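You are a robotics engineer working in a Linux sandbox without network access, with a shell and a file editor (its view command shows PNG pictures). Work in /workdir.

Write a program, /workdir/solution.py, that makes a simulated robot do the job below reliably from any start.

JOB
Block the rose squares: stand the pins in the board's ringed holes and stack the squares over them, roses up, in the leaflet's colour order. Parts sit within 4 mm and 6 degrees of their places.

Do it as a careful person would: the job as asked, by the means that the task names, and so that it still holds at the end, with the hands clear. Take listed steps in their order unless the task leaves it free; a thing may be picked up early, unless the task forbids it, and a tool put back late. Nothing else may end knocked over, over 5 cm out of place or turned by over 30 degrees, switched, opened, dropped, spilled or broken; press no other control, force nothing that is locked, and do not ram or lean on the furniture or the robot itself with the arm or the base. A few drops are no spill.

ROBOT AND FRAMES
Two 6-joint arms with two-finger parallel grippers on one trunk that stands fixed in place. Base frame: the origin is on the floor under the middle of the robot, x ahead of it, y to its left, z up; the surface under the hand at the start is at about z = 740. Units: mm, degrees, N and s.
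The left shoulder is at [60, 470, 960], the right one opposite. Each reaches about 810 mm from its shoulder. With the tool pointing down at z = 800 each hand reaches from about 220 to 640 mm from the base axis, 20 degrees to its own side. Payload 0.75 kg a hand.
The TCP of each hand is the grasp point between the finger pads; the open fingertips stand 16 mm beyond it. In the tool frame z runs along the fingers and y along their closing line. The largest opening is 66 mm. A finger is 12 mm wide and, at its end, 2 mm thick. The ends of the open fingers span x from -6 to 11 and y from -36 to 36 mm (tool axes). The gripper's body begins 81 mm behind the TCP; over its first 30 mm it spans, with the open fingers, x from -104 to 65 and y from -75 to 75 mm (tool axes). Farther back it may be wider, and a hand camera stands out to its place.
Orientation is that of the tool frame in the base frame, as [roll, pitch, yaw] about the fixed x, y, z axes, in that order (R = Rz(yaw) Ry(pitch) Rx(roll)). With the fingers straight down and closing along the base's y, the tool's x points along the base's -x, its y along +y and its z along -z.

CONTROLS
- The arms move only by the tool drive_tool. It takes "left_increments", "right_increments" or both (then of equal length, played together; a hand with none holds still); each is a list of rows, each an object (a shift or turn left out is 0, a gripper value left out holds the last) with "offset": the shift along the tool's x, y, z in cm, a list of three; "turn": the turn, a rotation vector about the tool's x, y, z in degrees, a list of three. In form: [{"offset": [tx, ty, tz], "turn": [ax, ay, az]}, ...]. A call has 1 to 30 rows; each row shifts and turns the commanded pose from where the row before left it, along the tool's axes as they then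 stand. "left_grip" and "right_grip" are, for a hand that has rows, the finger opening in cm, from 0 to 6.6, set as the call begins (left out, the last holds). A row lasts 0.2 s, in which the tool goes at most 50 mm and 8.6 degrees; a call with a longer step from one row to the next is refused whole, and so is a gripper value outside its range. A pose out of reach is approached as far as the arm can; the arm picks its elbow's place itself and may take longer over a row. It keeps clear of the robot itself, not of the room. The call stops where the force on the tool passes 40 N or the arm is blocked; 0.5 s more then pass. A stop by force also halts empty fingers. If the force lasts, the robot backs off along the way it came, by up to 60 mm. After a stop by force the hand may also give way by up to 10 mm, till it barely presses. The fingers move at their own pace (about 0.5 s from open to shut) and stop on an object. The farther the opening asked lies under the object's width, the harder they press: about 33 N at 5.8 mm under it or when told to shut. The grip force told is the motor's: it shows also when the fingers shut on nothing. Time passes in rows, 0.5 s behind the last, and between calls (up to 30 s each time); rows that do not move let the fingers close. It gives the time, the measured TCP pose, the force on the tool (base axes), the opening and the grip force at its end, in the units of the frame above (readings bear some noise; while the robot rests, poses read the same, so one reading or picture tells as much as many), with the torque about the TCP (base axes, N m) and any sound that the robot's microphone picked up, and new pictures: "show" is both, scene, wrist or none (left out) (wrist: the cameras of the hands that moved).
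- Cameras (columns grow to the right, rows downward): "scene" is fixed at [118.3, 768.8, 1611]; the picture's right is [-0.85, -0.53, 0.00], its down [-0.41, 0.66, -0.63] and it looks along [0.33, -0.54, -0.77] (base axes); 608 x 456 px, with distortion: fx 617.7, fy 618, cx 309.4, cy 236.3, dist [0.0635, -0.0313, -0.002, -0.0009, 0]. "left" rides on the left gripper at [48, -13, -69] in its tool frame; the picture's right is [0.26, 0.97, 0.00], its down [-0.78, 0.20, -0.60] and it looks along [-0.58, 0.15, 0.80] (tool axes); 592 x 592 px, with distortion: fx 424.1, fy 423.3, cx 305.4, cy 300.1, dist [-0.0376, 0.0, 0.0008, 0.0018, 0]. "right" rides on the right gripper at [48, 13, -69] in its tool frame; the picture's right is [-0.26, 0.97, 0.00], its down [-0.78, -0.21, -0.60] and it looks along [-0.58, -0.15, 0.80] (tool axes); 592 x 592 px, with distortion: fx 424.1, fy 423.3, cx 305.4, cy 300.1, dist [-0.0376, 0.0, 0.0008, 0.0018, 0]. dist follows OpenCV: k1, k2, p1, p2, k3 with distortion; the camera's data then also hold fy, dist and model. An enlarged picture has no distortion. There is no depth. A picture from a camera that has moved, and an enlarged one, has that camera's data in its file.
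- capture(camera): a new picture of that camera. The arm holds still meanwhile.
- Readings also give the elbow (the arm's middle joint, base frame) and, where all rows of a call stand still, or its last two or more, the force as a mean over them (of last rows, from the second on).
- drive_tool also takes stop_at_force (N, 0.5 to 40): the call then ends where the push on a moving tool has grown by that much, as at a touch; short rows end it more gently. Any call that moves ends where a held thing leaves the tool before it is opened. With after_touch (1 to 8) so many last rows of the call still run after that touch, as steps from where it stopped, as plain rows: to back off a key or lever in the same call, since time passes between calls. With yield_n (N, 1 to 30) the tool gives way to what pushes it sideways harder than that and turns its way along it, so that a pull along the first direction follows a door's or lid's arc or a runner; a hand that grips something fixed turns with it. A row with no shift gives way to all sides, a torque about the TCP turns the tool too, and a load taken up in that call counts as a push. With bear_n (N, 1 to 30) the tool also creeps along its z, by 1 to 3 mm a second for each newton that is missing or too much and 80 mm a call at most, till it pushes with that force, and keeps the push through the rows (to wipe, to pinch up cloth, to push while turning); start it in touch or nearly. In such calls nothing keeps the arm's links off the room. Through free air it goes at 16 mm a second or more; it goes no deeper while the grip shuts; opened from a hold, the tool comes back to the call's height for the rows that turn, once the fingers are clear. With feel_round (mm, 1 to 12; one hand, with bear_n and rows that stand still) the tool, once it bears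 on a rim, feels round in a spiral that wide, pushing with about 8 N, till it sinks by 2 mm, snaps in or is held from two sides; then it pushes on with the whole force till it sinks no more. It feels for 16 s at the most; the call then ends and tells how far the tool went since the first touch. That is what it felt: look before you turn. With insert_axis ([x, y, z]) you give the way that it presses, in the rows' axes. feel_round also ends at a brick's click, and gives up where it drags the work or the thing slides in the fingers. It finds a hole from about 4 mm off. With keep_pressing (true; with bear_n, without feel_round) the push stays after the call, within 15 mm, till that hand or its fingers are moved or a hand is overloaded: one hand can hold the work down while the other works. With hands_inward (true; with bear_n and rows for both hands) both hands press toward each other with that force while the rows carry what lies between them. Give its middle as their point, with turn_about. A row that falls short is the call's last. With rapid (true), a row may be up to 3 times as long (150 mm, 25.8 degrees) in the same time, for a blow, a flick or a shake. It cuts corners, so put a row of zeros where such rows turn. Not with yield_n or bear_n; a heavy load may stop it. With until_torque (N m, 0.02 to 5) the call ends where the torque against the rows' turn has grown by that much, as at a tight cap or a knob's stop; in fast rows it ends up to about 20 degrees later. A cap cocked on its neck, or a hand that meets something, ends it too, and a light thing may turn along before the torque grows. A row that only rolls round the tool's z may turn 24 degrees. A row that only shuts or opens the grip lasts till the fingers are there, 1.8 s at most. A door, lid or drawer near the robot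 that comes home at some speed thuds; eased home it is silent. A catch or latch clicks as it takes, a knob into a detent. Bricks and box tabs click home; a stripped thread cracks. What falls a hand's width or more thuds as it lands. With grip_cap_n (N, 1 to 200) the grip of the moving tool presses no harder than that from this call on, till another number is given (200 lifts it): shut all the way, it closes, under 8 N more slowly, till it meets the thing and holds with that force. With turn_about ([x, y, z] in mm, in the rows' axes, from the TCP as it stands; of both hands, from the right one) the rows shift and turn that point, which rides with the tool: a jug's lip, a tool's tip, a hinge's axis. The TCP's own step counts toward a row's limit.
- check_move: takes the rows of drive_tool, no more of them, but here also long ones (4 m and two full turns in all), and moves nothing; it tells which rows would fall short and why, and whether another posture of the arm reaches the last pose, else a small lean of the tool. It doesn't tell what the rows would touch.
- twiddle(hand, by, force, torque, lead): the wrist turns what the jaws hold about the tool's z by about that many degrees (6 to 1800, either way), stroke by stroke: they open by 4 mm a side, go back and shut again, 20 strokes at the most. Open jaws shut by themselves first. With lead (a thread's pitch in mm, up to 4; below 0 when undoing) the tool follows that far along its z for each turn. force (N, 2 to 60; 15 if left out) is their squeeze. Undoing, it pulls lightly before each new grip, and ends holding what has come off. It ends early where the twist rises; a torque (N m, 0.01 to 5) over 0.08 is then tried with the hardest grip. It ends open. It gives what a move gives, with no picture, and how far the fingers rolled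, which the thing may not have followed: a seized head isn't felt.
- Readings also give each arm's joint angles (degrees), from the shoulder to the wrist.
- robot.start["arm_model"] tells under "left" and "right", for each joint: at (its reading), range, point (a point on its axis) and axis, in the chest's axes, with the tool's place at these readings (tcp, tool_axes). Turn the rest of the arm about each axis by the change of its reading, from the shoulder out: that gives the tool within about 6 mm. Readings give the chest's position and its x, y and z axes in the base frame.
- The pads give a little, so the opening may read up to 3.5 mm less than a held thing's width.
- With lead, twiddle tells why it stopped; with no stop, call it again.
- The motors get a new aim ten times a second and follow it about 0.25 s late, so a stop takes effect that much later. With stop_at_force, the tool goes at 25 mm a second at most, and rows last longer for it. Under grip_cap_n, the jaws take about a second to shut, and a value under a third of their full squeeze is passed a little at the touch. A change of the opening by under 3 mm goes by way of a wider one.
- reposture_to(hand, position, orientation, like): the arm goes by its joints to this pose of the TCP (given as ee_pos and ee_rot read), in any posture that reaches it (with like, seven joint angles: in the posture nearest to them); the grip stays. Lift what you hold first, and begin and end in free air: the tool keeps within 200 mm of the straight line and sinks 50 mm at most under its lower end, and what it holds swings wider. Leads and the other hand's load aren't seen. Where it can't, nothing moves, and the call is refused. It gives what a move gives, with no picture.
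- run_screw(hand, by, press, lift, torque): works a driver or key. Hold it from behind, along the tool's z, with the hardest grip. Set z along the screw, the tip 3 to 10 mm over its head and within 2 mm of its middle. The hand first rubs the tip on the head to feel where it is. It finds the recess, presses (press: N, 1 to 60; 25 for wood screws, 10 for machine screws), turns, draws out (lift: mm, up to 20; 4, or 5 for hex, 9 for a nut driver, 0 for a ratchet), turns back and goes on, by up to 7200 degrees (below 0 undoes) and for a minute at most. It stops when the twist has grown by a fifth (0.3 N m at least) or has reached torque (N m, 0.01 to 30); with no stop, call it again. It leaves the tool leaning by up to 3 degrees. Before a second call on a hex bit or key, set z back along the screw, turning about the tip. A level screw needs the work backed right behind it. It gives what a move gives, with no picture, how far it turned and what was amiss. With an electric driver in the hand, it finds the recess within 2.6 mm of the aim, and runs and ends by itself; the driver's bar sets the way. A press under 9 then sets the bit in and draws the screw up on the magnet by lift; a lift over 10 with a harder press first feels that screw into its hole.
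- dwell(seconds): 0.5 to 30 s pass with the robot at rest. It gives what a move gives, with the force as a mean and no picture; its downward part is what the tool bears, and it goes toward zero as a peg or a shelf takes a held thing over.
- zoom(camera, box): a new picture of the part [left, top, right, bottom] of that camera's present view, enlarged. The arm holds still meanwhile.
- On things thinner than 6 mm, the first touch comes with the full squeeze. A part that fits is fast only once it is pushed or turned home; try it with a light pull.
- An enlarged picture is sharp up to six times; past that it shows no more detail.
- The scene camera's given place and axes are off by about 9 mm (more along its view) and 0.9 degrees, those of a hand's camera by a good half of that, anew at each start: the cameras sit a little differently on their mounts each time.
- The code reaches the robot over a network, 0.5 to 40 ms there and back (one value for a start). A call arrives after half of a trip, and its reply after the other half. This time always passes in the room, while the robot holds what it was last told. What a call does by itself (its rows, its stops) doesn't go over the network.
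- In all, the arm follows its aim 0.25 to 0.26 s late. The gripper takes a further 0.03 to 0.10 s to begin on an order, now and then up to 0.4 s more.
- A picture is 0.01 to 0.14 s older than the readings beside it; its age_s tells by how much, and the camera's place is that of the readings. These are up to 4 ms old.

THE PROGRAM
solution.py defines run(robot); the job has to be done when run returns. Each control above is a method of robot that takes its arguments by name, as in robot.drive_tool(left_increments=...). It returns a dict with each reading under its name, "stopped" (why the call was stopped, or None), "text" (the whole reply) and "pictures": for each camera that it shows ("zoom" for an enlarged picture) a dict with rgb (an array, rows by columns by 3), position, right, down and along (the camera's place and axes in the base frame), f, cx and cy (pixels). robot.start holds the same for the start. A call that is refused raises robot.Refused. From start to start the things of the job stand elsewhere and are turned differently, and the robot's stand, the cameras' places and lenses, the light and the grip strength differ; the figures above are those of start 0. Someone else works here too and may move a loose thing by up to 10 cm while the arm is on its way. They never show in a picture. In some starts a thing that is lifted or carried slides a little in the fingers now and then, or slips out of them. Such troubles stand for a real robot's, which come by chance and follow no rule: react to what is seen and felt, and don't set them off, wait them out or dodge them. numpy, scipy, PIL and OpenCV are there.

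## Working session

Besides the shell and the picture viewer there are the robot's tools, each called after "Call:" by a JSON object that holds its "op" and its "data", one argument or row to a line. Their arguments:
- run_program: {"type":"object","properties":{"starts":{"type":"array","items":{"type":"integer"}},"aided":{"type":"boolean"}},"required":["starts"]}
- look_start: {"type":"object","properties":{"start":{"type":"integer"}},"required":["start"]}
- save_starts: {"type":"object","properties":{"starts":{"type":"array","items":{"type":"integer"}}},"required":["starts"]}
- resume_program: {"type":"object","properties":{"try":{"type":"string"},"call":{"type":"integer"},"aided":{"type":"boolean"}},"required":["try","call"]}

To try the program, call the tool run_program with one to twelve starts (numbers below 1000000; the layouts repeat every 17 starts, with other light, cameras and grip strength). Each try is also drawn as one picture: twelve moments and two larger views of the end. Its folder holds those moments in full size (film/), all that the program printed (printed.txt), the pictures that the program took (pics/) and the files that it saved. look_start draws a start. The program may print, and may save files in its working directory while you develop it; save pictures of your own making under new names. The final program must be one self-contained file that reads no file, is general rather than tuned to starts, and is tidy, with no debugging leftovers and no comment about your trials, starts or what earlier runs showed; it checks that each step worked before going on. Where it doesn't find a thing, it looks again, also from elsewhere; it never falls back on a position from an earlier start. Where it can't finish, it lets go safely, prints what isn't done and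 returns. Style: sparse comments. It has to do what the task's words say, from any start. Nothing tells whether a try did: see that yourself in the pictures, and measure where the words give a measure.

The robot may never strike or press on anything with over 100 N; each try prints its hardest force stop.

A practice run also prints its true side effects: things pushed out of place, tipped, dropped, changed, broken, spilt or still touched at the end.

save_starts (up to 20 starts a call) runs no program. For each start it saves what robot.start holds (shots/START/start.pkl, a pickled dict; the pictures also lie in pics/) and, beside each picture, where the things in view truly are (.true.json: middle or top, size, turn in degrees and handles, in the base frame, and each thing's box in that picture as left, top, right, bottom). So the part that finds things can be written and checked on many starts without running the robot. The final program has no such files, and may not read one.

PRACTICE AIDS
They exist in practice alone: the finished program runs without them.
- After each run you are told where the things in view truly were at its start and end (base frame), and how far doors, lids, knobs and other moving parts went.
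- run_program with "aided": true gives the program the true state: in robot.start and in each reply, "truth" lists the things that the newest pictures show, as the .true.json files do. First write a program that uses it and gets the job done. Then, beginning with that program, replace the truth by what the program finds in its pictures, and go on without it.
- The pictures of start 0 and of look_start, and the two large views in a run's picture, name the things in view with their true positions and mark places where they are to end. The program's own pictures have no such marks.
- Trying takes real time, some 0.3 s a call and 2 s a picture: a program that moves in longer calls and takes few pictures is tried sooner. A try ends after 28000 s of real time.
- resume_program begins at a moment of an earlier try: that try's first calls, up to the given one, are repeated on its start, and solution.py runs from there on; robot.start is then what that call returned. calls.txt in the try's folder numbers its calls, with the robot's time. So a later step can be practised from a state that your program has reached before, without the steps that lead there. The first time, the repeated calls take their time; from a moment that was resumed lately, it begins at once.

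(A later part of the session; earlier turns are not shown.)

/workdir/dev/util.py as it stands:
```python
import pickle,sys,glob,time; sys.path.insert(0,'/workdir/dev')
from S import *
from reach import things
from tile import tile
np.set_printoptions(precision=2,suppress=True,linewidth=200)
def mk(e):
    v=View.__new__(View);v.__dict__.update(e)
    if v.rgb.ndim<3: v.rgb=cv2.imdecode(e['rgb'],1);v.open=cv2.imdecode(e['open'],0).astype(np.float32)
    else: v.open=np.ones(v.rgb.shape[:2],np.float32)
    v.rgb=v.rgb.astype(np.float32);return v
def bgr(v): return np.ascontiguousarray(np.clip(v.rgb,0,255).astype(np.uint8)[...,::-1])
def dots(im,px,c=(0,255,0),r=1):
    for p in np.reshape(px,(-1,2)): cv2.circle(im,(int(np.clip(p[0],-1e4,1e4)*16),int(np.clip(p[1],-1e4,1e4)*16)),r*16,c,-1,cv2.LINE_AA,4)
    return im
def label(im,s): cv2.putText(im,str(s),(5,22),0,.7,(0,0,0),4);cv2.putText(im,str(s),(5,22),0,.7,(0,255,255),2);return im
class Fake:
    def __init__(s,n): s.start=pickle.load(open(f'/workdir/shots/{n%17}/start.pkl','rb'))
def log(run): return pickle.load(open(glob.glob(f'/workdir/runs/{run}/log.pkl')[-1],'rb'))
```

```bash
cd /workdir; cat src/d_board.py src/g_job.py src/j_run.py
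```

```text
# ---------------------------------------------------------------- the board's holes

HOLES = np.array([[x, y, DECK] for x in range(-110, 111, 20) for y in range(-60, 61, 20)])
RINGS = {"large": corners(40, 40) + [-70, 0, DECK], "small": corners(30, 30) + [60, -10, DECK]}
RINGED = np.vstack(list(RINGS.values()))
CHAMFER = 0.7


def hole_pixels(view, board, window):
    scale, deck = 3, board @ pose(p=DECK * UP)
    plan, seen = view.plan(deck, (130, 80), scale), view.plan(deck, (130, 80), scale, view.open)
    grey = np.log(plan[..., 0] + plan[..., 1] + 8)
    radius = np.hypot(*np.mgrid[-15:16, -15:16]) / scale
    core, rim = (radius < 2.6).astype(np.float32), ((radius > 3.2) & (radius < 4.4)).astype(np.float32)
    darkness = cv2.filter2D(grey, -1, rim / rim.sum() - core / core.sum())
    spokes, radii = circle(16)[:, :2], np.arange(1.2, 4.6, 0.1)
    w, points, places = int(window * scale), [], []
    for hole in HOLES:
        j, i = ((hole[:2] + [130, 80]) * scale).astype(int)
        patch = darkness[i - w:i + w + 1, j - w:j + w + 1]
        di, dj = np.unravel_index(patch.argmax(), patch.shape)
        if patch[di, dj] < 0.17 or min(di, dj) == 0 or max(di, dj) == 2 * w or seen[i, j] < 1:
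            continue
        middle = np.array([j + dj - w, i + di - w])
        profile = sample(grey, middle + scale * spokes[:, None] * radii[None, :, None])
        around = profile[:, -6:].mean(1)
        red, green, blue = plan[middle[1] - 14:middle[1] + 15, middle[0] - 14:middle[0] + 15].mean((0, 1))
        if np.ptp(around) > 0.45 or blue > 0.75 * red or not 0.6 * red < green < 0.95 * red:
            continue
        rise = np.maximum(np.diff(np.exp(profile - around[:, None]), axis=1), 0) ** 3
        edge = rise @ (radii[:-1] + 0.05) / (rise.sum(1) + 1e-12)
        points.append(hole - CHAMFER * UP)
        places.append([*(middle / scale - [130, 80] + spokes.T @ edge / 8), 0])
    return np.array(points), view.pixels(carry(deck, np.reshape(places, (-1, 3))))


def track_board(view, board):
    """Fit the grid of holes from a guess good to a few millimetres: (pose, points, pixels) or None."""
    for window in (6, 2.5, 1.5):
        points, pixels = hole_pixels(view, board, window)
        for _ in range(3):
            if len(points) < 10 or np.linalg.svd(points - points.mean(0))[1][1] < 30:
                return None
            board = view.locate(points, pixels, board)
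            error = norm(view.pixels(carry(board, points)) - pixels, 1)
            good = error < max(2.5 * np.median(error), 0.5)
            points, pixels = points[good], pixels[good]
    millimetres = np.median(error) * norm(board[:3, 3] - view.eye) / view.K[0, 0]
    fits = len(points) > 24 and millimetres < 0.45 and lean_of(board[:3, 2]) < 12
    return (board, points, pixels) if fits and rings_seen(view, board) >= 3 else None


def trim_board(view, board):
    """Correct a nearly right pose of the board by the holes in view, however few: the pose, or None."""
    x = np.zeros(4)

    def misses(x):
        return view.pixels(carry(board @ flat_pose(*x), points)) - pixels

    for window in (6, 2):
        points, pixels = hole_pixels(view, board @ flat_pose(*x), window)
        if not len(points):
            return None
        x = least_squares(lambda x: np.r_[misses(x).ravel(), x / [12, 12, 3, 1.5]], x,
                          loss="soft_l1", f_scale=0.5, max_nfev=20).x
    needed = max(3 if norm(x[:2]) > 3 else 1, 0.6 * len(points))
    return board @ flat_pose(*x) if (norm(misses(x), 1) < 1.5).sum() >= needed else None


def rings_seen(view, board, holes=RINGED):
    """How many of the red and blue rings show where they belong."""
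    ring, wood = (view.pixels(carry(board, holes[:, None] + radius * circle(16))) for radius in (6.3, 10))
    redder, bluer = np.moveaxis(chroma(sample(view.rgb, ring)) - chroma(sample(view.rgb, wood)), -1, 0)
    seen = sample(view.open, wood) > 0.99
    shows = seen & np.where(holes[:, :1] < 0, redder > 0.25, bluer > 0.5)
    return (shows.sum(1) >= np.maximum(0.4 * seen.sum(1), 2)).sum()


def find_bare_board(view, slab, guess):
    """As track_board, but from a rough place. To an uncalibrated arm the board may seem higher or lower than it is."""
    found = track_board(view, guess)
    for height in (0, 25, 50, -25):
        if not found:
            guesses = slab.spot(view, guess[:3, 3], (260, 260), height)[1:]
            outline = slab.fit(view, guesses, (20, 20, 15, 4, 4, 10), (15, 10, 6, 4))
            if outline is not None:
                found = track_board(view, outline) or track_board(view, outline @ flat_pose(0, 0, 0, 180))
    return found


# ---------------------------------------------------------------- the workplace

ON_TABLE, ANYHOW = (10, 10, 2, 0.5, 0.5, 10), (10, 10, 15, 12, 12, 10)
# A stand is the camera's distance, and the hand's swerve and tilt.
STANDS = {"left": [(330, 0, 0), (260, -40, 0), (260, 40, 0), (220, 0, 30), (200, 0, 5), (220, 35, 20), (220, -35, 20)],
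          "right": [(380, 0, 0), (330, -30, 0), (330, 30, 0), (300, 0, 35), (420, 0, 20)]}
LOOKOUTS = np.array([[400, 220], [620, 150], [400, 480], [620, 480], [400, -10], [400, -220], [620, -170]], float)


class Bench:
    """The arms and what is known of the things on the table, in the left arm's frame."""

    def __init__(self, robot):
        self.left, self.right = Arm(robot, "left"), Arm(robot, "right")
        scene = robot.start["pictures"]["scene"]
        self.scene = View(scene, white_of(scene["rgb"]))
        self.board, self.holder, self.squares = make_board(), make_holder(), leaflet_order()
        self.stocked, self.standing, self.stacked = list(SLOTS), [], []

    def pin_tops(self):
        return [carry(block.pose, hole + STANDING * UP)
                for block, holes in ((self.holder, self.stocked), (self.board, self.standing)) for hole in holes]

    def neighbours(self, thing):
        return [square for square in self.squares if square is not thing and square not in self.stacked]

    def park(self, arm):
        point = arm.shoulder + [260, 0, 70]
        q = arm.posture(hand_at(point, arm.radial(point), 0, TCP))
        if abs(q - arm.q).max() > 6 or arm.command is None:
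            arm.travel(q)

    def clear_hands(self):
        for arm in (self.right, self.left):
            self.park(arm)

    def make_way(self, arm):
        self.park(self.right if arm is self.left else self.left)

    def view_from(self, arm, q):
        self.make_way(arm)
        arm.travel(q)
        if arm.width < OPEN - 5:
            arm.grip(OPEN)
        return arm.look()

    def views_of(self, point, stands, arm=None):
        """Pictures of a point from some distances and sides, by this arm if it gets there."""
        arms = sorted((each for each in (self.left, self.right) if not each.loaded),
                      key=lambda each: (each is not arm, norm(point - each.shoulder) - 120 * (each is self.left)))
        for stand in stands:
            for each in arms:
                q = each.vantage(point, *stand)
                if q is not None:
                    view = self.view_from(each, q)
                    view.field = point, (0.8 * stand[0], 0.8 * stand[0])
                    yield view
                    break

    def sweep(self, near, stands=((430, 0), (340, 25), (340, -25))):
        """Pictures of the whole table, beginning near a point."""
        for stand, (x, y) in itertools.product(stands, sorted(LOOKOUTS, key=lambda at: norm(at - near[:2]))):
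            yield from self.views_of(np.array([x, y, TABLE]), [stand], self.left if y > 0 else self.right)

    def calibrate(self, arm, board):
        sightings, views = [], []
        for stand in STANDS[arm.side]:
            q = arm.vantage(carry(board, DECK * UP), *stand)
            if q is None:
                continue
            views.append(self.view_from(arm, q))
            found = find_bare_board(views[-1], self.board, board)
            if found:
                sightings.append((views[-1], *found[1:]))
                board, _ = arm.calibrate(sightings, found[0])
        if len(sightings) >= 3:
            board, error = arm.calibrate(sightings, board, fingertips(views))
            if error < 1.5:
                return board
        arm.forget()
        raise Trouble("the board did not show clearly")

    def prepare(self):
        """Calibrate both arms on the board and find everything else."""
        self.clear_hands()
        self.scene.field = (500, 100), (300, 500)
        for view in itertools.chain([self.scene] * (self.board.pose is None), self.sweep(LOOKOUTS[1])):
            score, self.board.pose = self.board.spot(view, *view.field)
            if score > 0.45:
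                break
        board = self.board.pose = self.calibrate(self.left, self.board.pose)
        seen = self.calibrate(self.right, board)
        self.find_board()
        if norm((self.board.pose - board)[:2, 3]) > 6:
            raise Trouble("the board was moved")
        self.right.align(seen, board)
        missing = [self.holder] + self.squares
        for view in self.sweep(LOOKOUTS[5]):
            missing = [thing for thing in missing if not self.notice(view, thing)]
            if not missing:
                break
        else:
            raise Trouble(f"the {missing[0].name} was not found")
        prints = [carry(thing.pose, corners(*thing.half)) for thing in [self.board, self.holder] + self.squares]
        self.ground = cv2.convexHull(np.vstack(prints)[:, :2].astype(np.float32))

    def notice(self, view, thing, astray=False):
        """Note a thing's pose if a picture shows it flat on the table or, if astray, lying anyhow."""
        T = None
        if astray:
            T = thing.fit(view, itertools.chain([thing.pose], thing.glimpses(view)), ANYHOW, (10, 6, 3, 2), 0.55)
        if T is None or is_flat(T) or T[2, 3] < TABLE - 12:
            score, guess = thing.spot(view, *view.field)
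            T = thing.fit(view, [guess], ON_TABLE, (8, 4, 2), 0.55) if score > 0.2 else None
            T = None if T is None else levelled(T)
        face = 0 if T is None else thing.face(view, T)
        if not face:
            return False
        turned = 0 if thing.pose is None else yaw_of(thing.pose) - yaw_of(T)
        thing.pose, thing.upset = T @ flat_pose(0, 0, 0, thing.period * round(turned / thing.period)), face < 0
        if astray and not thing.lies_well() and thing.height() < 8:
            ray = T[:3, 3] - view.eye
            thing.pose = shifted(thing.pose, -thing.height() * ray / ray[2])
        return True

    def find(self, thing, arm=None):
        """Look closely where a thing was; failing that, search the table. Gives the picture that shows it."""
        astray, size = thing in self.squares, 330 if thing is self.board else 210
        clues = (view for view in self.sweep(thing.pose[:3, 3]) if self.notice(view, thing, astray))
        for _ in itertools.chain([None], clues):
            for stand in (size, 0), (size + 70, 30), (size + 70, -30), (size, 0):
                point = carry(thing.pose, thing.thickness * UP)
                for view in self.views_of(point, [stand], arm):
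                    if self.notice(view, thing, astray) and norm((thing.pose[:3, 3] - point)[:2]) < 60:
                        return view
        raise Trouble(f"the {thing.name} was not found")

    def back(self):
        """The x beyond which the leaflet may lean."""
        return carry(self.board.pose, corners(*self.board.half))[:, 0].max() + 15

    def gap(self, points, others=()):
        """The room between points and the pins and blocks; given other things, also those and the leaflet."""
        return min(clearance(points, self.pin_tops(), [self.board, self.holder, *others]),
                   (self.back() + 0.3 * (points[:, 2] - TABLE) - points[:, 0]).min() if others else np.inf)

    def places(self, arm, thing, free, reserved=None):
        """Places on the table for a thing, near the left arm if may be, with the squares that lie in the way."""
        others, found = self.neighbours(thing), []
        grid = np.mgrid[200:self.board.pose[0, 3] + 60:10, -400:600:10].reshape(2, -1).T
        grid = grid[[cv2.pointPolygonTest(self.ground, point.tolist(), True) > thing.half[0] - 8 for point in grid]]
        own, left = (norm(grid - each.shoulder[:2], 1) for each in (arm, self.left))
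        effort = (np.maximum(own - 600, 0) / 10 + np.maximum(left - 580, 0) / 8 + np.maximum(400 - left, 0) / 12
                  + norm(grid - thing.pose[:2, 3], 1) / 150 + 20 * (grid[:, 0] > self.board.pose[0, 3]))
        blocks = [block for block in (self.board, self.holder, reserved) if block]
        for yaw in range(0, 90, 15):
            gap = np.min([block.gaps(thing.half, grid, yaw) for block in blocks], 0)
            gaps = np.array([other.gaps(thing.half, grid, yaw) for other in others]).reshape(len(others), len(grid))
            blocked = gaps < 9
            gap = np.minimum(gap, np.where(blocked, 20, gaps).min(0, initial=20))
            cost = effort + (20 - gap) / 3 + 12 * blocked.sum(0)
            fit = (gap > 9) & (own > 280) & (own < 720) & (blocked.sum(0) == 0 if free else left < 700)
            found += [(cost[i], flat_pose(*grid[i], TABLE, yaw), list(itertools.compress(others, blocked[:, i])))
                      for i in np.nonzero(fit)[0]]
        return sorted(found, key=lambda option: option[0])

    def find_board(self):
        self.follow_board(self.find(self.board))

    def follow_board(self, view):
        found = trim_board(view, self.board.pose)
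        if found is not None:
            self.board.pose = found
        return found is not None


# ---------------------------------------------------------------- the job

# A fit that breaks down on a poor picture is met like any other trouble.
SETBACKS = (Trouble, ValueError, cv2.error)


def persist(step, recover, tries=7):
    for attempt in range(tries):
        try:
            if attempt:
                recover()
            return step()
        except SETBACKS as reason:
            if attempt == tries - 1:
                raise
            print(f"Trying again, as {reason}.")


def run(robot):
    bench = Bench(robot)
    setter, stacker = PinSetter(bench), Stacker(bench)
    try:
        persist(bench.prepare, bench.clear_hands, 4)
        for holes in RINGS.values():
            for hole in setter.order(holes):
                persist(lambda: setter.stand(hole), setter.recover)
        for square in bench.squares:
            persist(lambda: stacker.stack(square), stacker.recover)
        print("Done: the pins stand in the ringed holes and the squares are stacked over them.")
    except (*SETBACKS, robot.Refused) as reason:
        pins = len(RINGED) - len(bench.standing)
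        squares = ", ".join(square.name for square in bench.squares if square not in bench.stacked)
        print(f"Not done, as {reason}. Pins still to stand: {pins}. Still to stack: {squares}.")
    for step in (setter.let_go, stacker.let_go, bench.clear_hands):
        with contextlib.suppress(*SETBACKS, robot.Refused):
            step()
```

```bash
cd /workdir; cat src/i_squares.py
```

```text
# ---------------------------------------------------------------- the squares

ROSE_PAD = np.array([2.5, 0, 11.5])
ROSE_GRIP = 10.5
TAKE_OPENING, LEAVE_OPENING = 56.0, 46.0
IN_HAND = (4, 3, 2, 4, 4, 6)
PIVOTS = (0, -6, 6, -12, 12, -19, 19, -27, 27)
QUARTERS = np.arange(0, 360, 90)
DIP = 6.0
PINCH_SLOPE = 38.0


def awkward(square, tilt):
    """The more the hand tilts, the less of a held square's outline its camera sees."""
    return abs(tilt - 23) / 10 + max(0, tilt + square.half[0] - 80) / 1.5


class Stacker:
    """Threads the squares with the left hand; either hand brings them near. held is their pose in the tool's frame."""

    def __init__(self, bench):
        self.bench = bench
        self.shell = hand_shell("left", LEAVE_OPENING)
        self.open_shells = {side: hand_shell(side, TAKE_OPENING) for side in ("left", "right")}
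        self.load = self.held = self.taken = self.refuge = self.fallen = None
        self.in_sight = False

    def rest(self, square):
        """How high over the board a square is to lie."""
        return ROSE_TOP * [other for other in self.bench.squares if other.size == square.size].index(square)

    def seat(self, square):
        return self.bench.board.pose @ pose(p=RINGS[square.size].mean(0) + self.rest(square) * UP)

    def seated(self, square, eye):
        """A picture tells depth poorly, so the square's miss is read where the line of sight meets its seat."""
        error = inverse(self.seat(square)) @ square.pose
        at, ray = error[:3, 3], error[:3, 3] - carry(inverse(self.seat(square)), eye)
        return (not square.upset and norm(at - at[2] * ray / ray[2]) < 4 and abs(at[2] + 1) < 7
                and lean_of(error[:3, 2]) < 6 and abs(wrap(yaw_of(error), 90)) < 6)

    def placings(self, square):
        """Ways for the left hand to thread a square: cost, tilt and heading."""
        arm, rose, ways = self.bench.left, carry(self.seat(square), ROSE_GRIP * UP), []
        for tilt, swerve in itertools.product(range(10, 46, 5), range(-48, 49, 8)):
            heading = arm.radial(rose) + swerve
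            T = hand_at(rose, heading, tilt, ROSE_PAD)
            strain = max(arm.strain(T), arm.strain(shifted(T, 80 * UP)))
            if strain < np.inf:
                fall = max(0, -headroom(carry(T, self.shell), self.bench.pin_tops(), 4))
                if self.rest(square) + fall < STANDING - 14:
                    ways.append((strain + fall / 4 + awkward(square, tilt), tilt, heading))
        if not ways:
            raise Trouble("the pins are out of reach")
        return sorted(ways)

    def taking(self, arm, T, tilt, headings):
        """The easiest of some headings for the hand at the rose of a square lying at T: cost and pose."""
        bench, rose, best = self.bench, carry(T, ROSE_GRIP * UP), (np.inf, None)
        slant = turn_of(T @ inverse(levelled(T)))
        for heading in headings:
            if abs(wrap(heading - arm.radial(rose))) > 65:
                continue
            hand = pivoted(hand_at(rose, heading, tilt, ROSE_PAD), rose, slant)
            cost = max(arm.strain(hand), arm.strain(shifted(hand, 100 * UP)))
            if cost < best[0]:
                gap = bench.gap(carry(hand, self.open_shells[arm.side]))
                best = cheapest([best, (cost + max(0, 10 - gap) if gap > 2 else np.inf, hand)])
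        return best if best[0] < np.inf else (np.inf, None)

    def plan(self, T, ways):
        """The best way to take a square from T straight to its pins: cost, the hand's pose there, and the way."""
        best = (np.inf, None, None)
        for way in ways:
            if way[0] < best[0]:
                heading = way[2] - yaw_of(self.bench.board.pose) + yaw_of(T)
                cost, hand = self.taking(self.bench.left, T, way[1], heading + QUARTERS)
                best = cheapest([best, (cost + way[0], hand, way)])
        return best

    def passing(self, arm, square, goal):
        """The best way to move a square over the table: cost, and the hand's poses at both ends."""
        best, T = (np.inf, None, None), square.pose
        for tilt, swerve in itertools.product((25, 20, 30, 15, 35, 10, 40, 5, 45, 0), (0, -15, 15, -30, 30, -45, 45)):
            heading = arm.radial(goal[:3, 3]) + swerve
            cost, there = self.taking(arm, goal, tilt, [heading])
            cost += awkward(square, tilt)
            if cost < best[0]:
                more, here = self.taking(arm, T, tilt, heading - yaw_of(goal) + yaw_of(T) + QUARTERS)
                best = cheapest([best, (cost + more, here, there)])
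        return best

    def arms_near(self, square):
        arms = self.bench.left, self.bench.right
        return [arm for arm in arms if norm(square.pose[:2, 3] - arm.shoulder[:2]) < 760]

    def relay_plan(self, square, free, reserved=None):
        """Which arm is to move a square, where to, and what lies in the way there; None if there is no way."""
        best, ways = (np.inf, None), self.placings(square)
        for arm in self.arms_near(square):
            for cost, goal, blockers in self.bench.places(arm, square, free, reserved)[:60:2]:
                cost += min(self.plan(goal, ways)[0] - ways[0][0], 20 if free else 60)
                if cost < best[0]:
                    more = self.passing(arm, square, goal)[0]
                    best = cheapest([best, (cost + more, (arm, goal, blockers))])
                    if more == np.inf and not square.lies_well():
                        break
        return best[1]

    def bring_near(self, square):
        """Move a square, or first one that is in its way, to where the left hand can take it well."""
        way = self.relay_plan(square, False)
        if way and way[2]:
            square, reserved = way[2][0], make_place(square.half, way[1])
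            way = self.relay_plan(square, True, reserved)
        if way is None:
            raise Trouble(f"there is no way to move the {square.name}")
        self.relay(square, *way[:2])

    def is_free(self, arm, square, goal):
        others = [self.bench.holder] + self.bench.neighbours(square)
        for view in self.bench.views_of(goal[:3, 3], [(330, 0)], arm):
            for thing in others:
                self.bench.notice(view, thing)
        return min(thing.gaps(square.half, goal[None, :2, 3], yaw_of(goal))[0] for thing in others) > 5

    def relay(self, square, arm, goal):
        if not self.is_free(arm, square, goal):
            return
        self.bench.find(square, arm)
        _, here, there = self.passing(arm, square, goal)
        if square.upset:
            self.fallen = square
        elif here is not None:
            goal = there @ inverse(here) @ square.pose
            goal = flat_pose(*goal[:2, 3], TABLE, yaw_of(goal))
            self.take(arm, square, here, goal)
            self.convey(goal @ inverse(self.held))
            self.check_hold()
            self.lay_down(goal)

    def convey(self, end):
        """Carry the held square till the hand is above a pose; it keeps low as far as the way is clear."""
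        arm, square = self.load
        points = np.vstack([self.open_shells[arm.side], carry(self.held, square.points)])
        way = [blend(arm.tool, shifted(end, (arm.tool - end)[2, 3] * UP), share) for share in np.linspace(0, 1, 25)]
        clear = list(itertools.takewhile(
            lambda T: arm.strain(T) < np.inf and self.bench.gap(carry(T, points)) > 14, way))
        if len(clear) > 3:
            arm.move(clear[-1], step=35)
            self.check_grip()
        if len(clear) < len(way) or end[2, 3] > arm.tool[2, 3]:
            arm.rise(max(PIN_TOP + 18 - (arm.tool @ self.held)[2, 3], 1))
            self.check_grip()
            arm.move(shifted(end, max((arm.tool - end)[2, 3], 0) * UP), step=35)

    def lay_down(self, goal):
        (arm, square), middle = self.load, self.held[:3, 3]
        if arm.strain(goal @ inverse(self.held)) == np.inf:
            self.held = self.taken
        arm.settle(shifted(goal, 10 * UP) @ inverse(self.held), 2.0, middle)
        self.check_grip()
        arm.move(shifted(goal, -2 * UP) @ inverse(self.held), 4, middle, free=False)
        square.pose, self.load = goal, None
        arm.grip(TAKE_OPENING)
        arm.rise(30, step=10)

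    def take(self, arm, square, hand, goal=None):
        self.bench.make_way(arm)
        arm.travel(arm.posture(shifted(hand, 100 * UP)))
        arm.settle(shifted(hand, 35 * UP), 2.0, grip=TAKE_OPENING)
        flat = square.lies_well()
        guesses = [shifted(square.pose, z * UP) for z in (0, -4, 4)]
        found = square.fit(arm.look(), guesses, ON_TABLE if flat else (10, 10, 4, 3, 3, 10), (8, 4, 2), 0.5)
        if found is None:
            raise Trouble(f"the {square.name} is not where it was")
        hand, square.pose = found @ inverse(square.pose) @ hand, found
        arm.settle(shifted(hand, 6 * UP), 1.5, ROSE_PAD, step=12)
        arm.move(hand, 3, ROSE_PAD, free=False)
        arm.grip(0)
        if arm.width < 25:
            arm.unreached.append(hand)
            raise Trouble(f"the fingers missed the {square.name}")
        self.load, self.held, self.in_sight = (arm, square), inverse(arm.tool) @ square.pose, False
        self.taken, self.refuge = self.held, levelled(found) if flat else goal
        self.check_hold()
        arm.move(shifted(arm.tool, 12 * UP), step=6)
        if flat:
            arm.rise(22)
        else:
            arm.move(shifted(arm.tool, max(PIN_TOP + 12 - TABLE - square.height(), 20) * UP), step=6, free=False)
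        self.check_grip()

    def check_grip(self):
        arm, square = self.load
        if arm.width < 25:
            raise Trouble(f"the {square.name} slipped out of the fingers")

    def check_hold(self):
        """Measure how the square sits in the fingers, if enough of its outline shows."""
        self.check_grip()
        arm, square = self.load
        view = arm.look()
        guesses = [shifted(arm.tool @ pivoted(self.held, ROSE_PAD, [0, angle, 0]), z * UP)
                   for z in (0, -5, 5) for angle in PIVOTS]
        found = square.fit(view, guesses, IN_HAND, least=0.45 if self.in_sight else 0.65)
        if found is not None:
            self.held, self.in_sight = inverse(arm.tool) @ found, True
        lost = found is None and self.in_sight and square.match(view, guesses[0]) < 0.75
        if lost or lean_of((inverse(self.taken) @ self.held)[:3, 2]) > 22:
            raise Trouble(f"the {square.name} has turned in the fingers")

    def pinches(self, arm, square, T, rolls=(1, -1)):
        """Ways to pinch an edge of a square lying at T.

        Each has its cost, its roll, and the hand's poses: before the edge, with one finger under it,
        and where the shutting fingers raise that edge till the cloth lies along them.
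        """
        shell, half, normal, options = hand_shell(arm.side, OPEN), square.half[0], T[:3, 2], []
        for out, roll in itertools.product(circle(4) @ T[:3, :3].T, rolls):
            middle = carry(T, 1.5 * UP)
            lift = turn(max(PINCH_SLOPE - 90 + lean_of(out), 0) * np.cross(out, normal))
            R = lift @ np.c_[np.cross(out, roll * normal), roll * normal, -out]
            under = pose(R, middle + (half - 14) * out - 10.5 * normal - R @ [2.5, -roll * OPEN / 2, 16])
            raised = pose(R, middle + half * (2 * lift @ out - out) - R @ [2.5, 0, -2])
            hands = [shifted(under, 24 * out), under, raised]
            way = hands + [shifted(hands[0], 110 * UP), shifted(hands[2], 160 * UP)]
            cost = min(max(arm.strain(hand, flex) for hand in way) for flex in (1, -1))
            if cost < np.inf and out[2] > -0.2:
                points = np.vstack([carry(hand, shell) for hand in hands[:2]])
                gap = min(self.bench.gap(points, self.bench.neighbours(square)), points[:, 2].min() - TABLE + 9)
                if gap > -1:
                    options.append((cost + max(0, 8 - gap) * 3 - 10 * out[2], roll, hands))
        return options

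    def turn_over(self, square):
        """Take a square by an edge and lay it on a free place, rose up."""
        bench, options = self.bench, [(np.inf, None)]
        for arm in self.arms_near(square):
            picks = self.pinches(arm, square, square.pose)
            for more, goal, _ in self.bench.places(arm, square, True)[:90:6] if picks else []:
                lays = self.pinches(arm, square, shifted(goal, 12 * UP))
                for (cost, roll, hands), (last, other, ends) in itertools.product(picks, lays):
                    if (roll != other) == square.upset:
                        swerve = norm(hands[2][:3, 2] - ends[2][:3, 2])
                        options.append((cost + more / 2 + last + 3 * swerve, (arm, roll, goal, ends[2])))
        if cheapest(options)[1] is None:
            raise Trouble(f"there is no way to pick up the {square.name}")
        arm, roll, goal, end = cheapest(options)[1]
        if not self.is_free(arm, square, goal):
            return
        bench.find(square, arm)
        options = self.pinches(arm, square, square.pose, [roll])
        if not options:
            return
        before, under, raised = cheapest(options)[2]
        arm.travel(arm.posture(shifted(before, 110 * UP)))
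        arm.settle(shifted(before, 10 * UP), 1.5, grip=OPEN)
        arm.settle(before, 1.0, step=4)
        arm.move(under, 4, free=False)
        arm.move(raised, 4, free=False)
        arm.grip(0)
        if not arm.loaded:
            arm.unreached.append(under)
            raise Trouble(f"the fingers missed the {square.name}")
        arm.move(shifted(raised, 160 * UP), 10, free=False)
        arm.swing(arm.posture(shifted(end, 160 * UP)))
        arm.move(shifted(end, -10 * UP), 15)
        square.pose = goal
        arm.grip(OPEN)
        arm.move(shifted(arm.tool, end[:3, 2] * [-45, -45, 0]), 8)

    def rescue(self, square):
        way = None if square.upset or lean_of(square.pose[:3, 2]) > 40 else self.relay_plan(square, True)
        if way:
            self.relay(square, *way[:2])
        else:
            self.turn_over(square)

    def study(self, square, tilt, heading):
        """With the empty hand, in the posture that will thread the square: find the board and its pins' tops."""
        arm, bench, holes, views = self.bench.left, self.bench, RINGS[square.size], []
        middle = carry(bench.board.pose, holes.mean(0) + (STANDING + 55) * UP)
        for each in (heading - 40 * np.sign(wrap(heading - arm.radial(middle)) + 0.01), heading):
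            q = arm.posture(hand_at(middle - 50 * turn([0, 0, each])[:, 0], each, tilt, ROSE_PAD))
            view = None if q is None else bench.view_from(arm, q)
            if view and bench.follow_board(view):
                view.pose = inverse(bench.board.pose) @ view.pose
                views.append(view)
        bare = 1 - self.rest(square) / STANDING
        tops = [find_pin(views, hole + STANDING * UP, hole, (4, 4), bare) if views else None for hole in holes]
        if sum(top is None for top in tops) > 1:
            raise Trouble("the pins are not where they were")
        return np.array([hole + STANDING * UP if top is None else top for top, hole in zip(tops, holes)])

    def course(self, square, quarter, tops):
        """Tilted, the square meets two pins and then the other two, however they lean: its pose for each pair."""
        arm, board, middle = self.bench.left, self.bench.board.pose, RINGS[square.size].mean(0)
        eyelets, options = RINGS[square.size] - middle, []
        for slope in np.array([[1, 0, 0], [-1, 0, 0], [0, 1, 0], [0, -1, 0]]):
            tilt, stages, cost = pose(turn(np.degrees(DIP / eyelets.max()) * np.cross(UP, slope))), [], 0

            def placed(x):
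                return flat_pose(*middle + [*x[:2], STANDING], x[2]) @ tilt

            def misses(x, pair):
                return ((carry(placed(x), eyelets) - tops) * np.where(pair, 1, 0.25)[:, None])[:, :2].ravel()

            for pair in (eyelets @ slope > 0, eyelets @ slope < 0):
                fit = least_squares(misses, np.zeros(3), args=(pair,))
                stages.append(placed(fit.x) @ flat_pose(0, 0, 0, quarter))
                cost = max(cost, abs(fit.fun).max())
            hand = board @ shifted(stages[1], -(DIP + 7) * UP) @ inverse(self.held)
            cost += arm.strain(hand) / 6 - clearance(carry(hand, self.shell), self.bench.pin_tops(), []) / 8
            options.append((cost + abs(board[:3, :3] @ slope @ hand[:3, 1]), stages))
        return cheapest(options)[1]

    def engage(self, T, count):
        """Lower the square from T, in the board's frame, till so many eyelets have passed their pins' tops."""
        (arm, square), board = self.load, self.bench.board.pose
        for aside in 2 * TRIES:
            arm.settle(board @ shifted(T, aside + 4.5 * UP) @ inverse(self.held), 1.0, self.held[:3, 3], step=12)
            arm.move(board @ shifted(T, aside - 7 * UP) @ inverse(self.held), 3, self.held[:3, 3], free=False)
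            self.check_hold()
            heights = carry(inverse(board) @ arm.tool @ self.held, square.eyelets)[:, 2]
            if (heights < DECK + STANDING - 3).sum() >= count:
                return
            if arm.posture(board @ T @ inverse(self.held)) is None:
                break
        raise Trouble(f"the {square.name} did not go over its pins")

    def thread(self, square, heading, tops):
        arm, bench = self.bench.left, self.bench
        yaw = heading + yaw_of(arm.tool @ self.held) - heading_of(arm.tool)
        quarter = 90 * round((yaw - yaw_of(bench.board.pose)) / 90)

        def over(height):
            return bench.board.pose @ flat_pose(*RINGS[square.size].mean(0) + height * UP, quarter) @ inverse(self.held)

        self.convey(over(STANDING + 24))
        self.check_hold()
        one, other = self.course(square, quarter, tops)
        self.engage(shifted(one, DIP * UP), 2)
        self.engage(shifted(other, -DIP * UP), 4)
        rest = self.rest(square)
        fall = max(3, -headroom(carry(over(rest), self.shell), bench.pin_tops(), 4))
        arm.move(over(STANDING - 14), 3, self.held[:3, 3], free=False)
        # Once on its pins the square is let go in any case; the next look tells whether it sits right.
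        with contextlib.suppress(Trouble):
            self.check_hold()
            arm.settle(over(min(rest + fall, STANDING - 14)), 0.8, self.held[:3, 3], step=5, free=False)
        square.pose, self.load = self.seat(square), None
        arm.grip(LEAVE_OPENING)
        arm.move(over(STANDING + 25), 10, self.held[:3, 3])

    def stack(self, square):
        arm, bench = self.bench.left, self.bench
        for _ in range(9):
            loose = self.fallen or square
            view = bench.find(loose)
            if loose is square and norm((square.pose - self.seat(square))[:2, 3]) < 20:
                if not bench.follow_board(view):
                    bench.find_board()
                if self.seated(square, view.eye):
                    bench.stacked.append(square)
                    self.fallen = None
                    return
            if not loose.lies_well():
                self.rescue(loose)
                continue
            self.fallen, ways = None, self.placings(square)
            cost, hand, way = self.plan(square.pose, ways)
            if cost > ways[0][0] + 8:
                self.bring_near(square)
            elif loose is square:
                tops = self.study(square, *way[1:])
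                self.take(arm, square, hand)
                self.thread(square, way[2], tops)
        raise Trouble(f"the {square.name} did not get to its place")

    def let_go(self):
        """Lay a held square back, or on if it lay badly; note where one that has slipped out may be."""
        if self.load is None:
            return
        (arm, square), self.held = self.load, self.taken
        self.fallen = square
        if arm.width < 25:
            square.pose, self.load = flat_pose(*arm.tool[:2, 3], TABLE, 0), None
            return
        arm.move(shifted(arm.tool, max(PIN_TOP + 45 - arm.tool[2, 3], 0) * UP), step=6, free=False)
        arm.move(shifted(self.refuge, (PIN_TOP + 35 - TABLE) * UP) @ inverse(self.held), step=35)
        arm.swing(arm.q)
        self.lay_down(self.refuge)

    def recover(self):
        self.let_go()
        for arm in (self.bench.left, self.bench.right):
            if arm.width < LEAVE_OPENING - 5:
                arm.grip(LEAVE_OPENING)
            arm.withdraw()
        self.bench.find_board()
```

```bash
cd /workdir; cat src/c_things.py; cat dev/x_common.py dev/x10.py
```

```text
# ---------------------------------------------------------------- flat things

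class Slab:
    """A rectangular thing of one colour. Its frame lies at the middle of its underside."""

    def __init__(self, name, half, thickness, hue, saturation, band=None, eyelets=(), dark=False):
        self.name, self.half, self.thickness = name, np.array(half, float), thickness
        self.hue, self.saturation, self.band, self.dark = hue, saturation, band, dark
        self.period = 90 if half[0] == half[1] else 180
        points, normals = [], []
        for k, sign in itertools.product((0, 1), (-1, 1)):
            out, along = sign * np.eye(3)[k], np.eye(3)[1 - k]
            for s in np.linspace(-1, 1, 30) * (half[1 - k] - 7):
                points.append(out * half[k] + s * along)
                normals.append(out)
        for eyelet, out in itertools.product(eyelets, circle(12)):
            points.append(eyelet - EYELET * out)
            normals.append(out)
        self.points, self.normals = np.array(points), np.array(normals)
        self.pose, self.upset = None, False

    def likeness(self, view):
        """1 where the picture has this thing's colour, -1 where it has not."""
        hue, saturation, _ = cv2.split(cv2.cvtColor(cv2.GaussianBlur(view.rgb, (0, 0), 0.8) + 6, cv2.COLOR_RGB2HSV))
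        (hue_from, hue_to), (low, high) = self.hue, self.saturation
        inside = np.minimum(((hue_to - hue_from) / 2 - abs(wrap(hue - (hue_from + hue_to) / 2))) / 2,
                            np.minimum(saturation - low, high - saturation) / 0.04)
        return np.clip(inside, -1, 1).astype(np.float32)

    def spot(self, view, around, half, height=0):
        """Search a region at a height over the table: the best match (0 to 1) and its pose."""
        scale, half = 0.4, np.ceil(np.array(half) / 5) * 5
        frame = pose(p=[*around[:2], TABLE + height + 0.7 * self.thickness])
        plan = view.plan(frame, half, scale, self.likeness(view) * view.open)
        reach = int((norm(self.half) + 30) * scale)
        pale = 0.5 + cv2.blur(view.plan(frame, half, scale, (view.pale() - 0.5) * view.open), (2 * reach, 2 * reach))
        y, x = np.mgrid[-reach:reach + 1, -reach:reach + 1] / scale
        best = (-1, None)
        for yaw in np.arange(0, self.period, 5 if self.band is None else 7.5):
            local = np.stack([x, y], -1) @ turn([0, 0, yaw])[:2, :2]
            beyond = (abs(local) - self.half).max(-1)
            own = (beyond < 0) & (beyond > -(self.band or 25))
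            other = (beyond > 2 + self.thickness / 4) & (beyond < 10 + self.thickness / 2)
            if self.band:
                other |= (beyond < -self.band - 3) & (beyond > -self.band - 10)
            match = cv2.filter2D(plan, -1, own / own.sum() - other / other.sum(), borderType=cv2.BORDER_CONSTANT)
            _, score, _, at = cv2.minMaxLoc(match * np.minimum(pale + 0.3, 1))
            if score / 2 > best[0]:
                best = (score / 2, flat_pose(*(frame[:2, 3] + np.array(at) / scale - half), TABLE + height, yaw))
        return best

    def match(self, view, T):
        """From 0 to 1: how much more of this thing's colour shows just inside its outline than outside."""
        rim, normals = self.points[:120] + self.thickness * UP, self.normals[:120]
        far = np.einsum("ij,ij->i", carry(inverse(T), view.eye) - rim, normals) < 0
        outside = rim + 5 * normals - np.outer(~far, self.thickness * UP)
        pixels = view.pixels(carry(T, np.array([rim - 5 * normals, outside])))
        seen = sample(view.open, pixels).min(0) > 0.99
        inner, outer = sample(self.likeness(view), pixels)[:, seen]
        return (inner - outer).sum() / 2 / max(seen.sum(), 10)

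    def gaps(self, half, centres, yaw):
        """The gaps between this thing and a rectangle laid at each of some places."""
        own, other = self.pose[:2, :2], turn([0, 0, yaw])[:2, :2]
        axes = np.c_[own, other]
        extent = self.half @ abs(own.T @ axes) + half @ abs(other.T @ axes)
        return (abs((centres - self.pose[:2, 3]) @ axes) - extent).max(1)

    def distance(self, point):
        return self.gaps(np.zeros(2), point[None, :2], 0)[0]

    def edges(self, view, T, reach, colour):
        """Where the outline truly lies, within reach of where a pose puts it."""
        eye = carry(inverse(T), view.eye)
        near = np.einsum("ij,ij->i", eye - self.points, self.normals) > 0
        points = self.points + np.where(near, 0, self.thickness)[:, None] * UP
        step = max(0.2, reach / 15)
        offsets, width = np.arange(-23, 24) * step, 8
        pixels = view.pixels(carry(T, points[:, None] + offsets[:, None] * self.normals[:, None]))
        seen = sample(view.open, pixels) > 0.99
        gap = norm(chroma(sample(view.rgb, pixels)) - colour, -1)
        sums = np.pad(np.cumsum(np.minimum(gap, 0.45), 1), ((0, 0), (1, 0)))
        inner, outer = (sums[:, width:-width] - sums[:, :-2 * width]), (sums[:, 2 * width:] - sums[:, width:-width])
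        rows, at = np.arange(len(points)), (outer - inner).argmax(1)
        window = at[:, None] + np.arange(2 * width)
        profile = gap[rows[:, None], window]
        low, high = np.median(profile[:, :5], 1), np.median(profile[:, -4:], 1)
        # A dark block's shaded side is not reliably told from its shadow, so only its far edges count.
        seen[near] &= not self.dark
        good = seen[rows[:, None], window].all(1) & (high - low > 0.15) & (low < 0.36) & (at > 0) & (at < 31)
        share = np.clip((high[:, None] - profile) / np.maximum(high - low, 0.01)[:, None], 0, 1)
        found = offsets[at] + (share.sum(1) - 0.5) * step
        places = carry(T, points + found[:, None] * self.normals)
        return points[good], self.normals[good], places[good], seen[:, 15:32].all(1).sum()

    def refine(self, view, guess, spread, reaches):
        """Fit the outline, keeping to about spread (mm and degrees) of the guess: the share that fits, and the pose."""
        likeness, x, T = self.likeness(view) * view.open, np.zeros(6), guess
        pixel = norm(T[:3, 3] - view.eye) / view.K[0, 0]
        for reach in np.maximum(reaches, 3.2 * pixel):
            inside = view.pixels(carry(T, self.points - 6 * self.normals + self.thickness * UP))[None]
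            own = sample(likeness, inside) > 0
            if own.sum() < 12:
                return 0, None
            colour = np.median(chroma(sample(view.rgb, inside))[own], 0)
            points, normals, places, seen = self.edges(view, T, reach, colour)
            if len(points) < 20:
                return 0, None
            planes = np.cross(places - view.eye, np.cross(UP, normals) @ T[:3, :3].T)
            planes /= norm(planes, 1)[:, None]

            def misfit(x):
                return np.einsum("ij,ij->i", carry(guess @ nudge(x), points) - view.eye, planes)

            for _ in range(5):
                error = misfit(x)
                J = np.array([misfit(x + 0.01 * e) - error for e in np.eye(6)]).T / 0.01
                weights = 0.5 / (1 + (error / (0.25 * reach)) ** 2) ** 2
                A = J.T @ (J * weights[:, None]) + np.diag(np.power(spread, -2.0))
                x -= np.linalg.solve(A, J.T @ (weights * error) + x / np.square(spread))
            T = guess @ nudge(x)
        fitting = abs(misfit(x)) < 0.7 + 1.5 * pixel
        sure = np.sqrt(np.diag(np.linalg.inv(A)))[[0, 1, 5]].max() < 1.5 + 2.2 * pixel
        return sure * fitting.sum() / max(seen, 50), T

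    def fit(self, view, guesses, spread, reaches=(6, 3, 2), least=0.4):
        """The pose that the outline gives from some guesses, or None. A later guess has to do clearly better."""
        best = None
        for guess in guesses:
            score, T = self.refine(view, guess, spread, reaches)
            if score > least:
                best, least = T, score + 0.08
            if score > 0.75:
                break
        return best

    def face(self, view, T):
        """1 if the thing shows at this pose, else 0. Dark wood has to stand out all round, unlike the floor."""
        seen = sample(view.open, view.pixels(carry(T, self.points))[None]).mean()
        return int(not self.dark or seen > 0.55 and self.match(view, T) > 0.6)


class Square(Slab):
    """Its pose is that of its cloth, with z towards the side that shows; it is upset if that is the back."""

    def __init__(self, colour, size, hue, saturation):
        half, band = {"large": (50.0, 12.5), "small": (40.0, 15.0)}[size]
        self.size, self.eyelets = size, corners(half - 10, half - 10)
        super().__init__(colour + " square", (half, half), 3.0, hue, saturation, band, self.eyelets)

    def face(self, view, T):
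        """1 if a rose shows at this pose, -1 if just its back does, and 0 if neither."""
        frame, radius = T @ pose(p=7 * UP), np.hypot(*np.mgrid[-28:29, -28:29])
        colours, seen = chroma(view.plan(frame, (28, 28), 1)), view.plan(frame, (28, 28), 1, view.open) > 0.99
        rose = np.median(colours[radius < 5], 0)
        if seen[radius < 20].mean() < 0.9 or rose[0] < 0.15 or norm(rose) < 0.4:
            return 0
        along, across = colours @ rose / (rose @ rose), colours @ [-rose[1], rose[0]] / (rose @ rose)
        return 1 if ((along > 0.65) & (abs(across) < 0.35) & (radius < 28)).sum() > 900 else -1

    def glimpses(self, view):
        """Poses, however tilted, that explain the largest patches of this colour."""
        mask = cv2.morphologyEx(np.uint8(self.likeness(view) * view.open > 0), cv2.MORPH_CLOSE, np.ones((7, 7)))
        patches, _ = cv2.findContours(mask, cv2.RETR_EXTERNAL, cv2.CHAIN_APPROX_SIMPLE)
        outline = corners(*self.half)[[0, 1, 3, 2]]
        for hull in sorted(map(cv2.convexHull, patches), key=cv2.contourArea, reverse=True)[:4]:
            if len(hull) > 4 and cv2.contourArea(hull) > 800:
                quad = cv2.approxPolyN(hull, 4).reshape(-1, 2).astype(float)
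                found = cv2.solvePnPGeneric(outline, quad, view.K, view.dist, flags=cv2.SOLVEPNP_IPPE)
                for r, t in zip(*found[1:3]):
                    T = view.pose @ pose(cv2.Rodrigues(r)[0], t.ravel())
                    if TABLE - 25 < T[2, 3] < PIN_TOP + 50:
                        yield T if carry(inverse(T), view.eye)[2] > 0 else T @ pose(turn([180, 0, 0]))

    def has_band(self, point, way):
        """Whether a stripe through a point may be just one of its own bands."""
        return self.distance(point) < 5 and abs(wrap(bearing(way) - yaw_of(self.pose), 90)) < 10

    def height(self):
        """Of its lowest point, over the table."""
        rose = 16 * circle(12) + (self.thickness - ROSE_TOP if self.upset else ROSE_TOP) * UP
        return carry(self.pose, np.vstack([corners(*self.half), rose]))[:, 2].min() - TABLE

    def lies_well(self):
        return not self.upset and is_flat(self.pose)


def is_flat(T):
    return lean_of(T[:3, 2]) < 5 and T[2, 3] < TABLE + 6


def leaflet_order():
    return [Square("teal", "large", (165, 200), (0.25, 2)), Square("blue", "small", (205, 240), (0.3, 2)),
            Square("yellow", "large", (37, 58), (0.45, 2)), Square("orange", "small", (10, 30), (0.55, 2)),
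            Square("purple", "large", (258, 298), (0.25, 2)), Square("green", "small", (90, 135), (0.25, 2)),
            Square("pink", "large", (325, 358), (0.22, 0.62))]


def make_board():
    return Slab("board", (130, 80), DECK, (28, 44), (0.35, 0.75))


def make_holder():
    return Slab("pin block", (80, 33), DECK, (2, 29), (0.2, 0.66), dark=True)


def make_place(half, T):
    place = Slab("place", half, 0, None, None)
    place.pose = T
    return place


EYELET, ROSE_TOP = 4.6, 15.0
SLOTS = np.array([[x, y, DECK] for x in (-60, -20, 20, 60) for y in (-18, 18)])


import pickle
np.set_printoptions(precision=2,suppress=True,linewidth=200)
LOG=[];TRUTH={}
def keep(tag,view,**kw):
    d=dict(view.__dict__);d['rgb']=cv2.imencode('.png',np.clip(view.rgb,0,255).astype(np.uint8))[1];d['open']=cv2.imencode('.png',view.open.astype(np.uint8))[1]
    LOG.append(dict(d,tag=tag,**kw));return view
def save(): pickle.dump(LOG,open('log.pkl','wb'))
def truth(reply,name): return [t for t in reply.get('truth',[]) if name in t['name']]
def tell(t): return '%s %s yaw %s tilt %s z %s'%(t['name'][:9],[int(x) for x in t['centre']],t['yaw'],t['tilt'],t['foot_top_z'])
class Spy:
    def __init__(s,r): s.r=r;s.start=r.start;s.Refused=r.Refused;s.truth=[];s.last=None;s.n=0;s.time=0
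    def __getattr__(s,k):
        def f(**kw):
            try: o=getattr(s.r,k)(**kw)
            except s.Refused as e: print('REFUSED',k,str(e)[:200],np.round(kw.get('like',[])),getattr(B[0],kw.get('hand','left')).q.round());raise
            s.last=o;s.n+=1
            if o.get('truth'): s.truth=o['truth']
            s.time=o.get('time_s',s.__dict__.get('time'))
            if o.get('stopped'): print('STOPPED',k,o['stopped'][:40],len(LOG),s.n,end=' ')
            return o
        return f
def near(robot,name,p,r=60): return [tell(t) for t in robot.truth if name in t['name'] and norm(np.array(t['centre'][:2])-p[:2])<r]
_look=Arm.look
def look(self,*a,**k): return keep(TAG[0],_look(self,*a,**k),tool=self.tool,width=self.width,side=self.side,truth=SPY[0].truth,mount=self.mount,tip=getattr(P[0],'tip',None),board=B[0].board.pose,holder=B[0].holder.pose,time=SPY[0].time,call=SPY[0].n)
Arm.look=look;TAG=['cal'];SPY=[0];P=[0];B=[0]
_move=Arm.move
MOVES=[]
def move(self,T,step=25.0,about=TCP,**k):
    q0=self.q;w0=self.width;r=_move(self,T,step,about,**k);e=carry(self.tool,about)-carry(T,about)
    MOVES.append(dict(q0=q0,q=self.q,T=T,about=about,e=e,cmd=self.command+self.offsets,trim=self.trim.copy(),k=k,F=SPY[0].last[self.side+'_ft_force'],w=(w0,self.width),log=len(LOG),side=self.side));return r
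Arm.move=move
_fit=Slab.fit;_ref=Slab.refine;SUP=[]
def refine(self,*a):
    r=_ref(self,*a);SUP.append(round(float(r[0]),2));return r
def fit(self,view,guess,*a,**k):
    guess=list(guess);SUP.clear();T=_fit(self,view,guess,*a,**k)
    if LOG: LOG[-1].setdefault('fits',[]).append((self.name,guess[0],T,list(SUP)))
    return T
Slab.fit=fit;Slab.refine=refine
COUNT=[0]
def counted(cls,name):
    f=getattr(cls,name)
    def g(self,*a,**k): COUNT[0]+=1;return f(self,*a,**k)
    setattr(cls,name,g)
counted(PinSetter,'measure')
_ch=Stacker.check_hold
def check_hold(self):
    h=self.held;_ch(self);d=inverse(h)@self.held
    if norm(d[:3,3])>3.5 or norm(turn_of(d))>3: print('(slid',len(LOG)-1,d[:3,3].round().astype(int),turn_of(d).round().astype(int),end=') ')
Stacker.check_hold=check_hold
_ld=Stacker.lay_down
def lay_down(self,goal): print('>'+self.load[0].side[0],self.load[1].name.split()[0],end=' ');_ld(self,goal)
Stacker.lay_down=lay_down
_no=Bench.notice
def notice(self,view,thing,*a):
    o=thing.pose;r=_no(self,view,thing,*a)
    if r and o is not None and norm((o-thing.pose)[:2,3])>14: print('(moved',thing.name,len(LOG)-1,(thing.pose-o)[:2,3].round().astype(int),end=') ')
    return r
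Bench.notice=notice
class Lost(Exception): pass
def attempt(step,recover,n=4):
    for i in range(n):
        try: return step() or True
        except Trouble as t: print('[T',t,len(LOG),round(SPY[0].time),end='] ');recover()
    raise Lost()
def persist(step,recover,tries=7):
    for attempt in range(tries):
        try:
            if attempt: recover()
            return step()
        except Trouble as t:
            reason=t;print('[T',t,len(LOG),round(SPY[0].time),end='] ')
    raise reason
def hook(cls,name,before=None,after=None):
    f=getattr(cls,name)
    def g(self,*a,**k):
        if before: before(self,*a)
        r=f(self,*a,**k)
        if after: after(self,*a)
        return r
    setattr(cls,name,g)
hook(Bench,'__init__',after=lambda s,*a:B.__setitem__(0,s))
hook(PinSetter,'__init__',after=lambda s,*a:P.__setitem__(0,s))
def _b(s,h): TAG[0]='pin';COUNT[0]=0
hook(PinSetter,'stand',_b,lambda s,h:print(COUNT[0],end=' '))
hook(Stacker,'stack',lambda s,q:TAG.__setitem__(0,q.name.split()[0]),lambda s,q:print(TAG[0][:2],end='; '))
_run=run
def run(robot):
    robot=SPY[0]=Spy(robot)
    try: _run(robot)
    except Lost:
        TAG[0]='after';print('LOST',len(LOG))
        for v in B[0].sweep(LOOKOUTS[0],[(340,0)]): pass
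    finally: print(len(LOG),round(SPY[0].time));save();pickle.dump(MOVES,open('moves.pkl','wb'))
```

```bash
cd /workdir; cat dev/v9.py; ls runs/044*; python3 dev/v9.py 044_start6 "[213,214,215,216,235,236]" 3 480
```

```text
from util import *
L=log(sys.argv[1]);ims=[];SQ={s.name:s for s in leaflet_order()}
idx=eval(sys.argv[2]);idx=[i for i,e in enumerate(L) if e['tag']==idx] if isinstance(idx,str) else idx
for i in idx:
    e=L[i];v=mk(e);im=bgr(v);dots(im,v.pixels(carry(e['board'],np.vstack(list(RINGS.values()))+[0,0,STANDING])),(0,0,255),2)
    o=''
    for name,g,T,sup in e.get('fits',[]):
        if name not in SQ: continue
        dots(im,v.pixels(carry(g if T is None else T,SQ[name].points+[0,0,3])),(0,255,0) if T is not None else (255,0,255))
        o+=' %s %s %s'%(None if T is None else (T[:3,3]-g[:3,3]).round(1),None if T is None else turn_of(T@inverse(g)).round(1),sup)
    t=[(*map(int,t['centre']),t['yaw'],t['tilt']) for t in e['truth'] if 'square' in t['name'] and norm(t['centre'][:2]-e['tool'][:2,3])<40]
    print(i,o,t);ims.append(label(im,i))
tile(ims,'dev/t.png',int(sys.argv[3]),int(sys.argv[4]))
runs/044_start10:
calls.txt
film
film.png
log.pkl
moves.pkl
pics
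printed.txt
solution.py

runs/044_start6:
calls.txt
film
film.png
log.pkl
moves.pkl
pics
printed.txt
solution.py

runs/044_start83:
calls.txt
film
film.png
log.pkl
moves.pkl
pics
printed.txt
solution.py

runs/044_start9:
calls.txt
film
film.png
log.pkl
moves.pkl
pics
printed.txt
solution.py
213  [ 0.   0.  -0.1] [-0.1  0.  -0.4] [0.84] [(606, 50, 772, -87.0, 0), (606, 50, 787, 93.0, 0), (606, 52, 838, -177.0, 11)]
214  []
215  []
216  []
235  []
236  []
```

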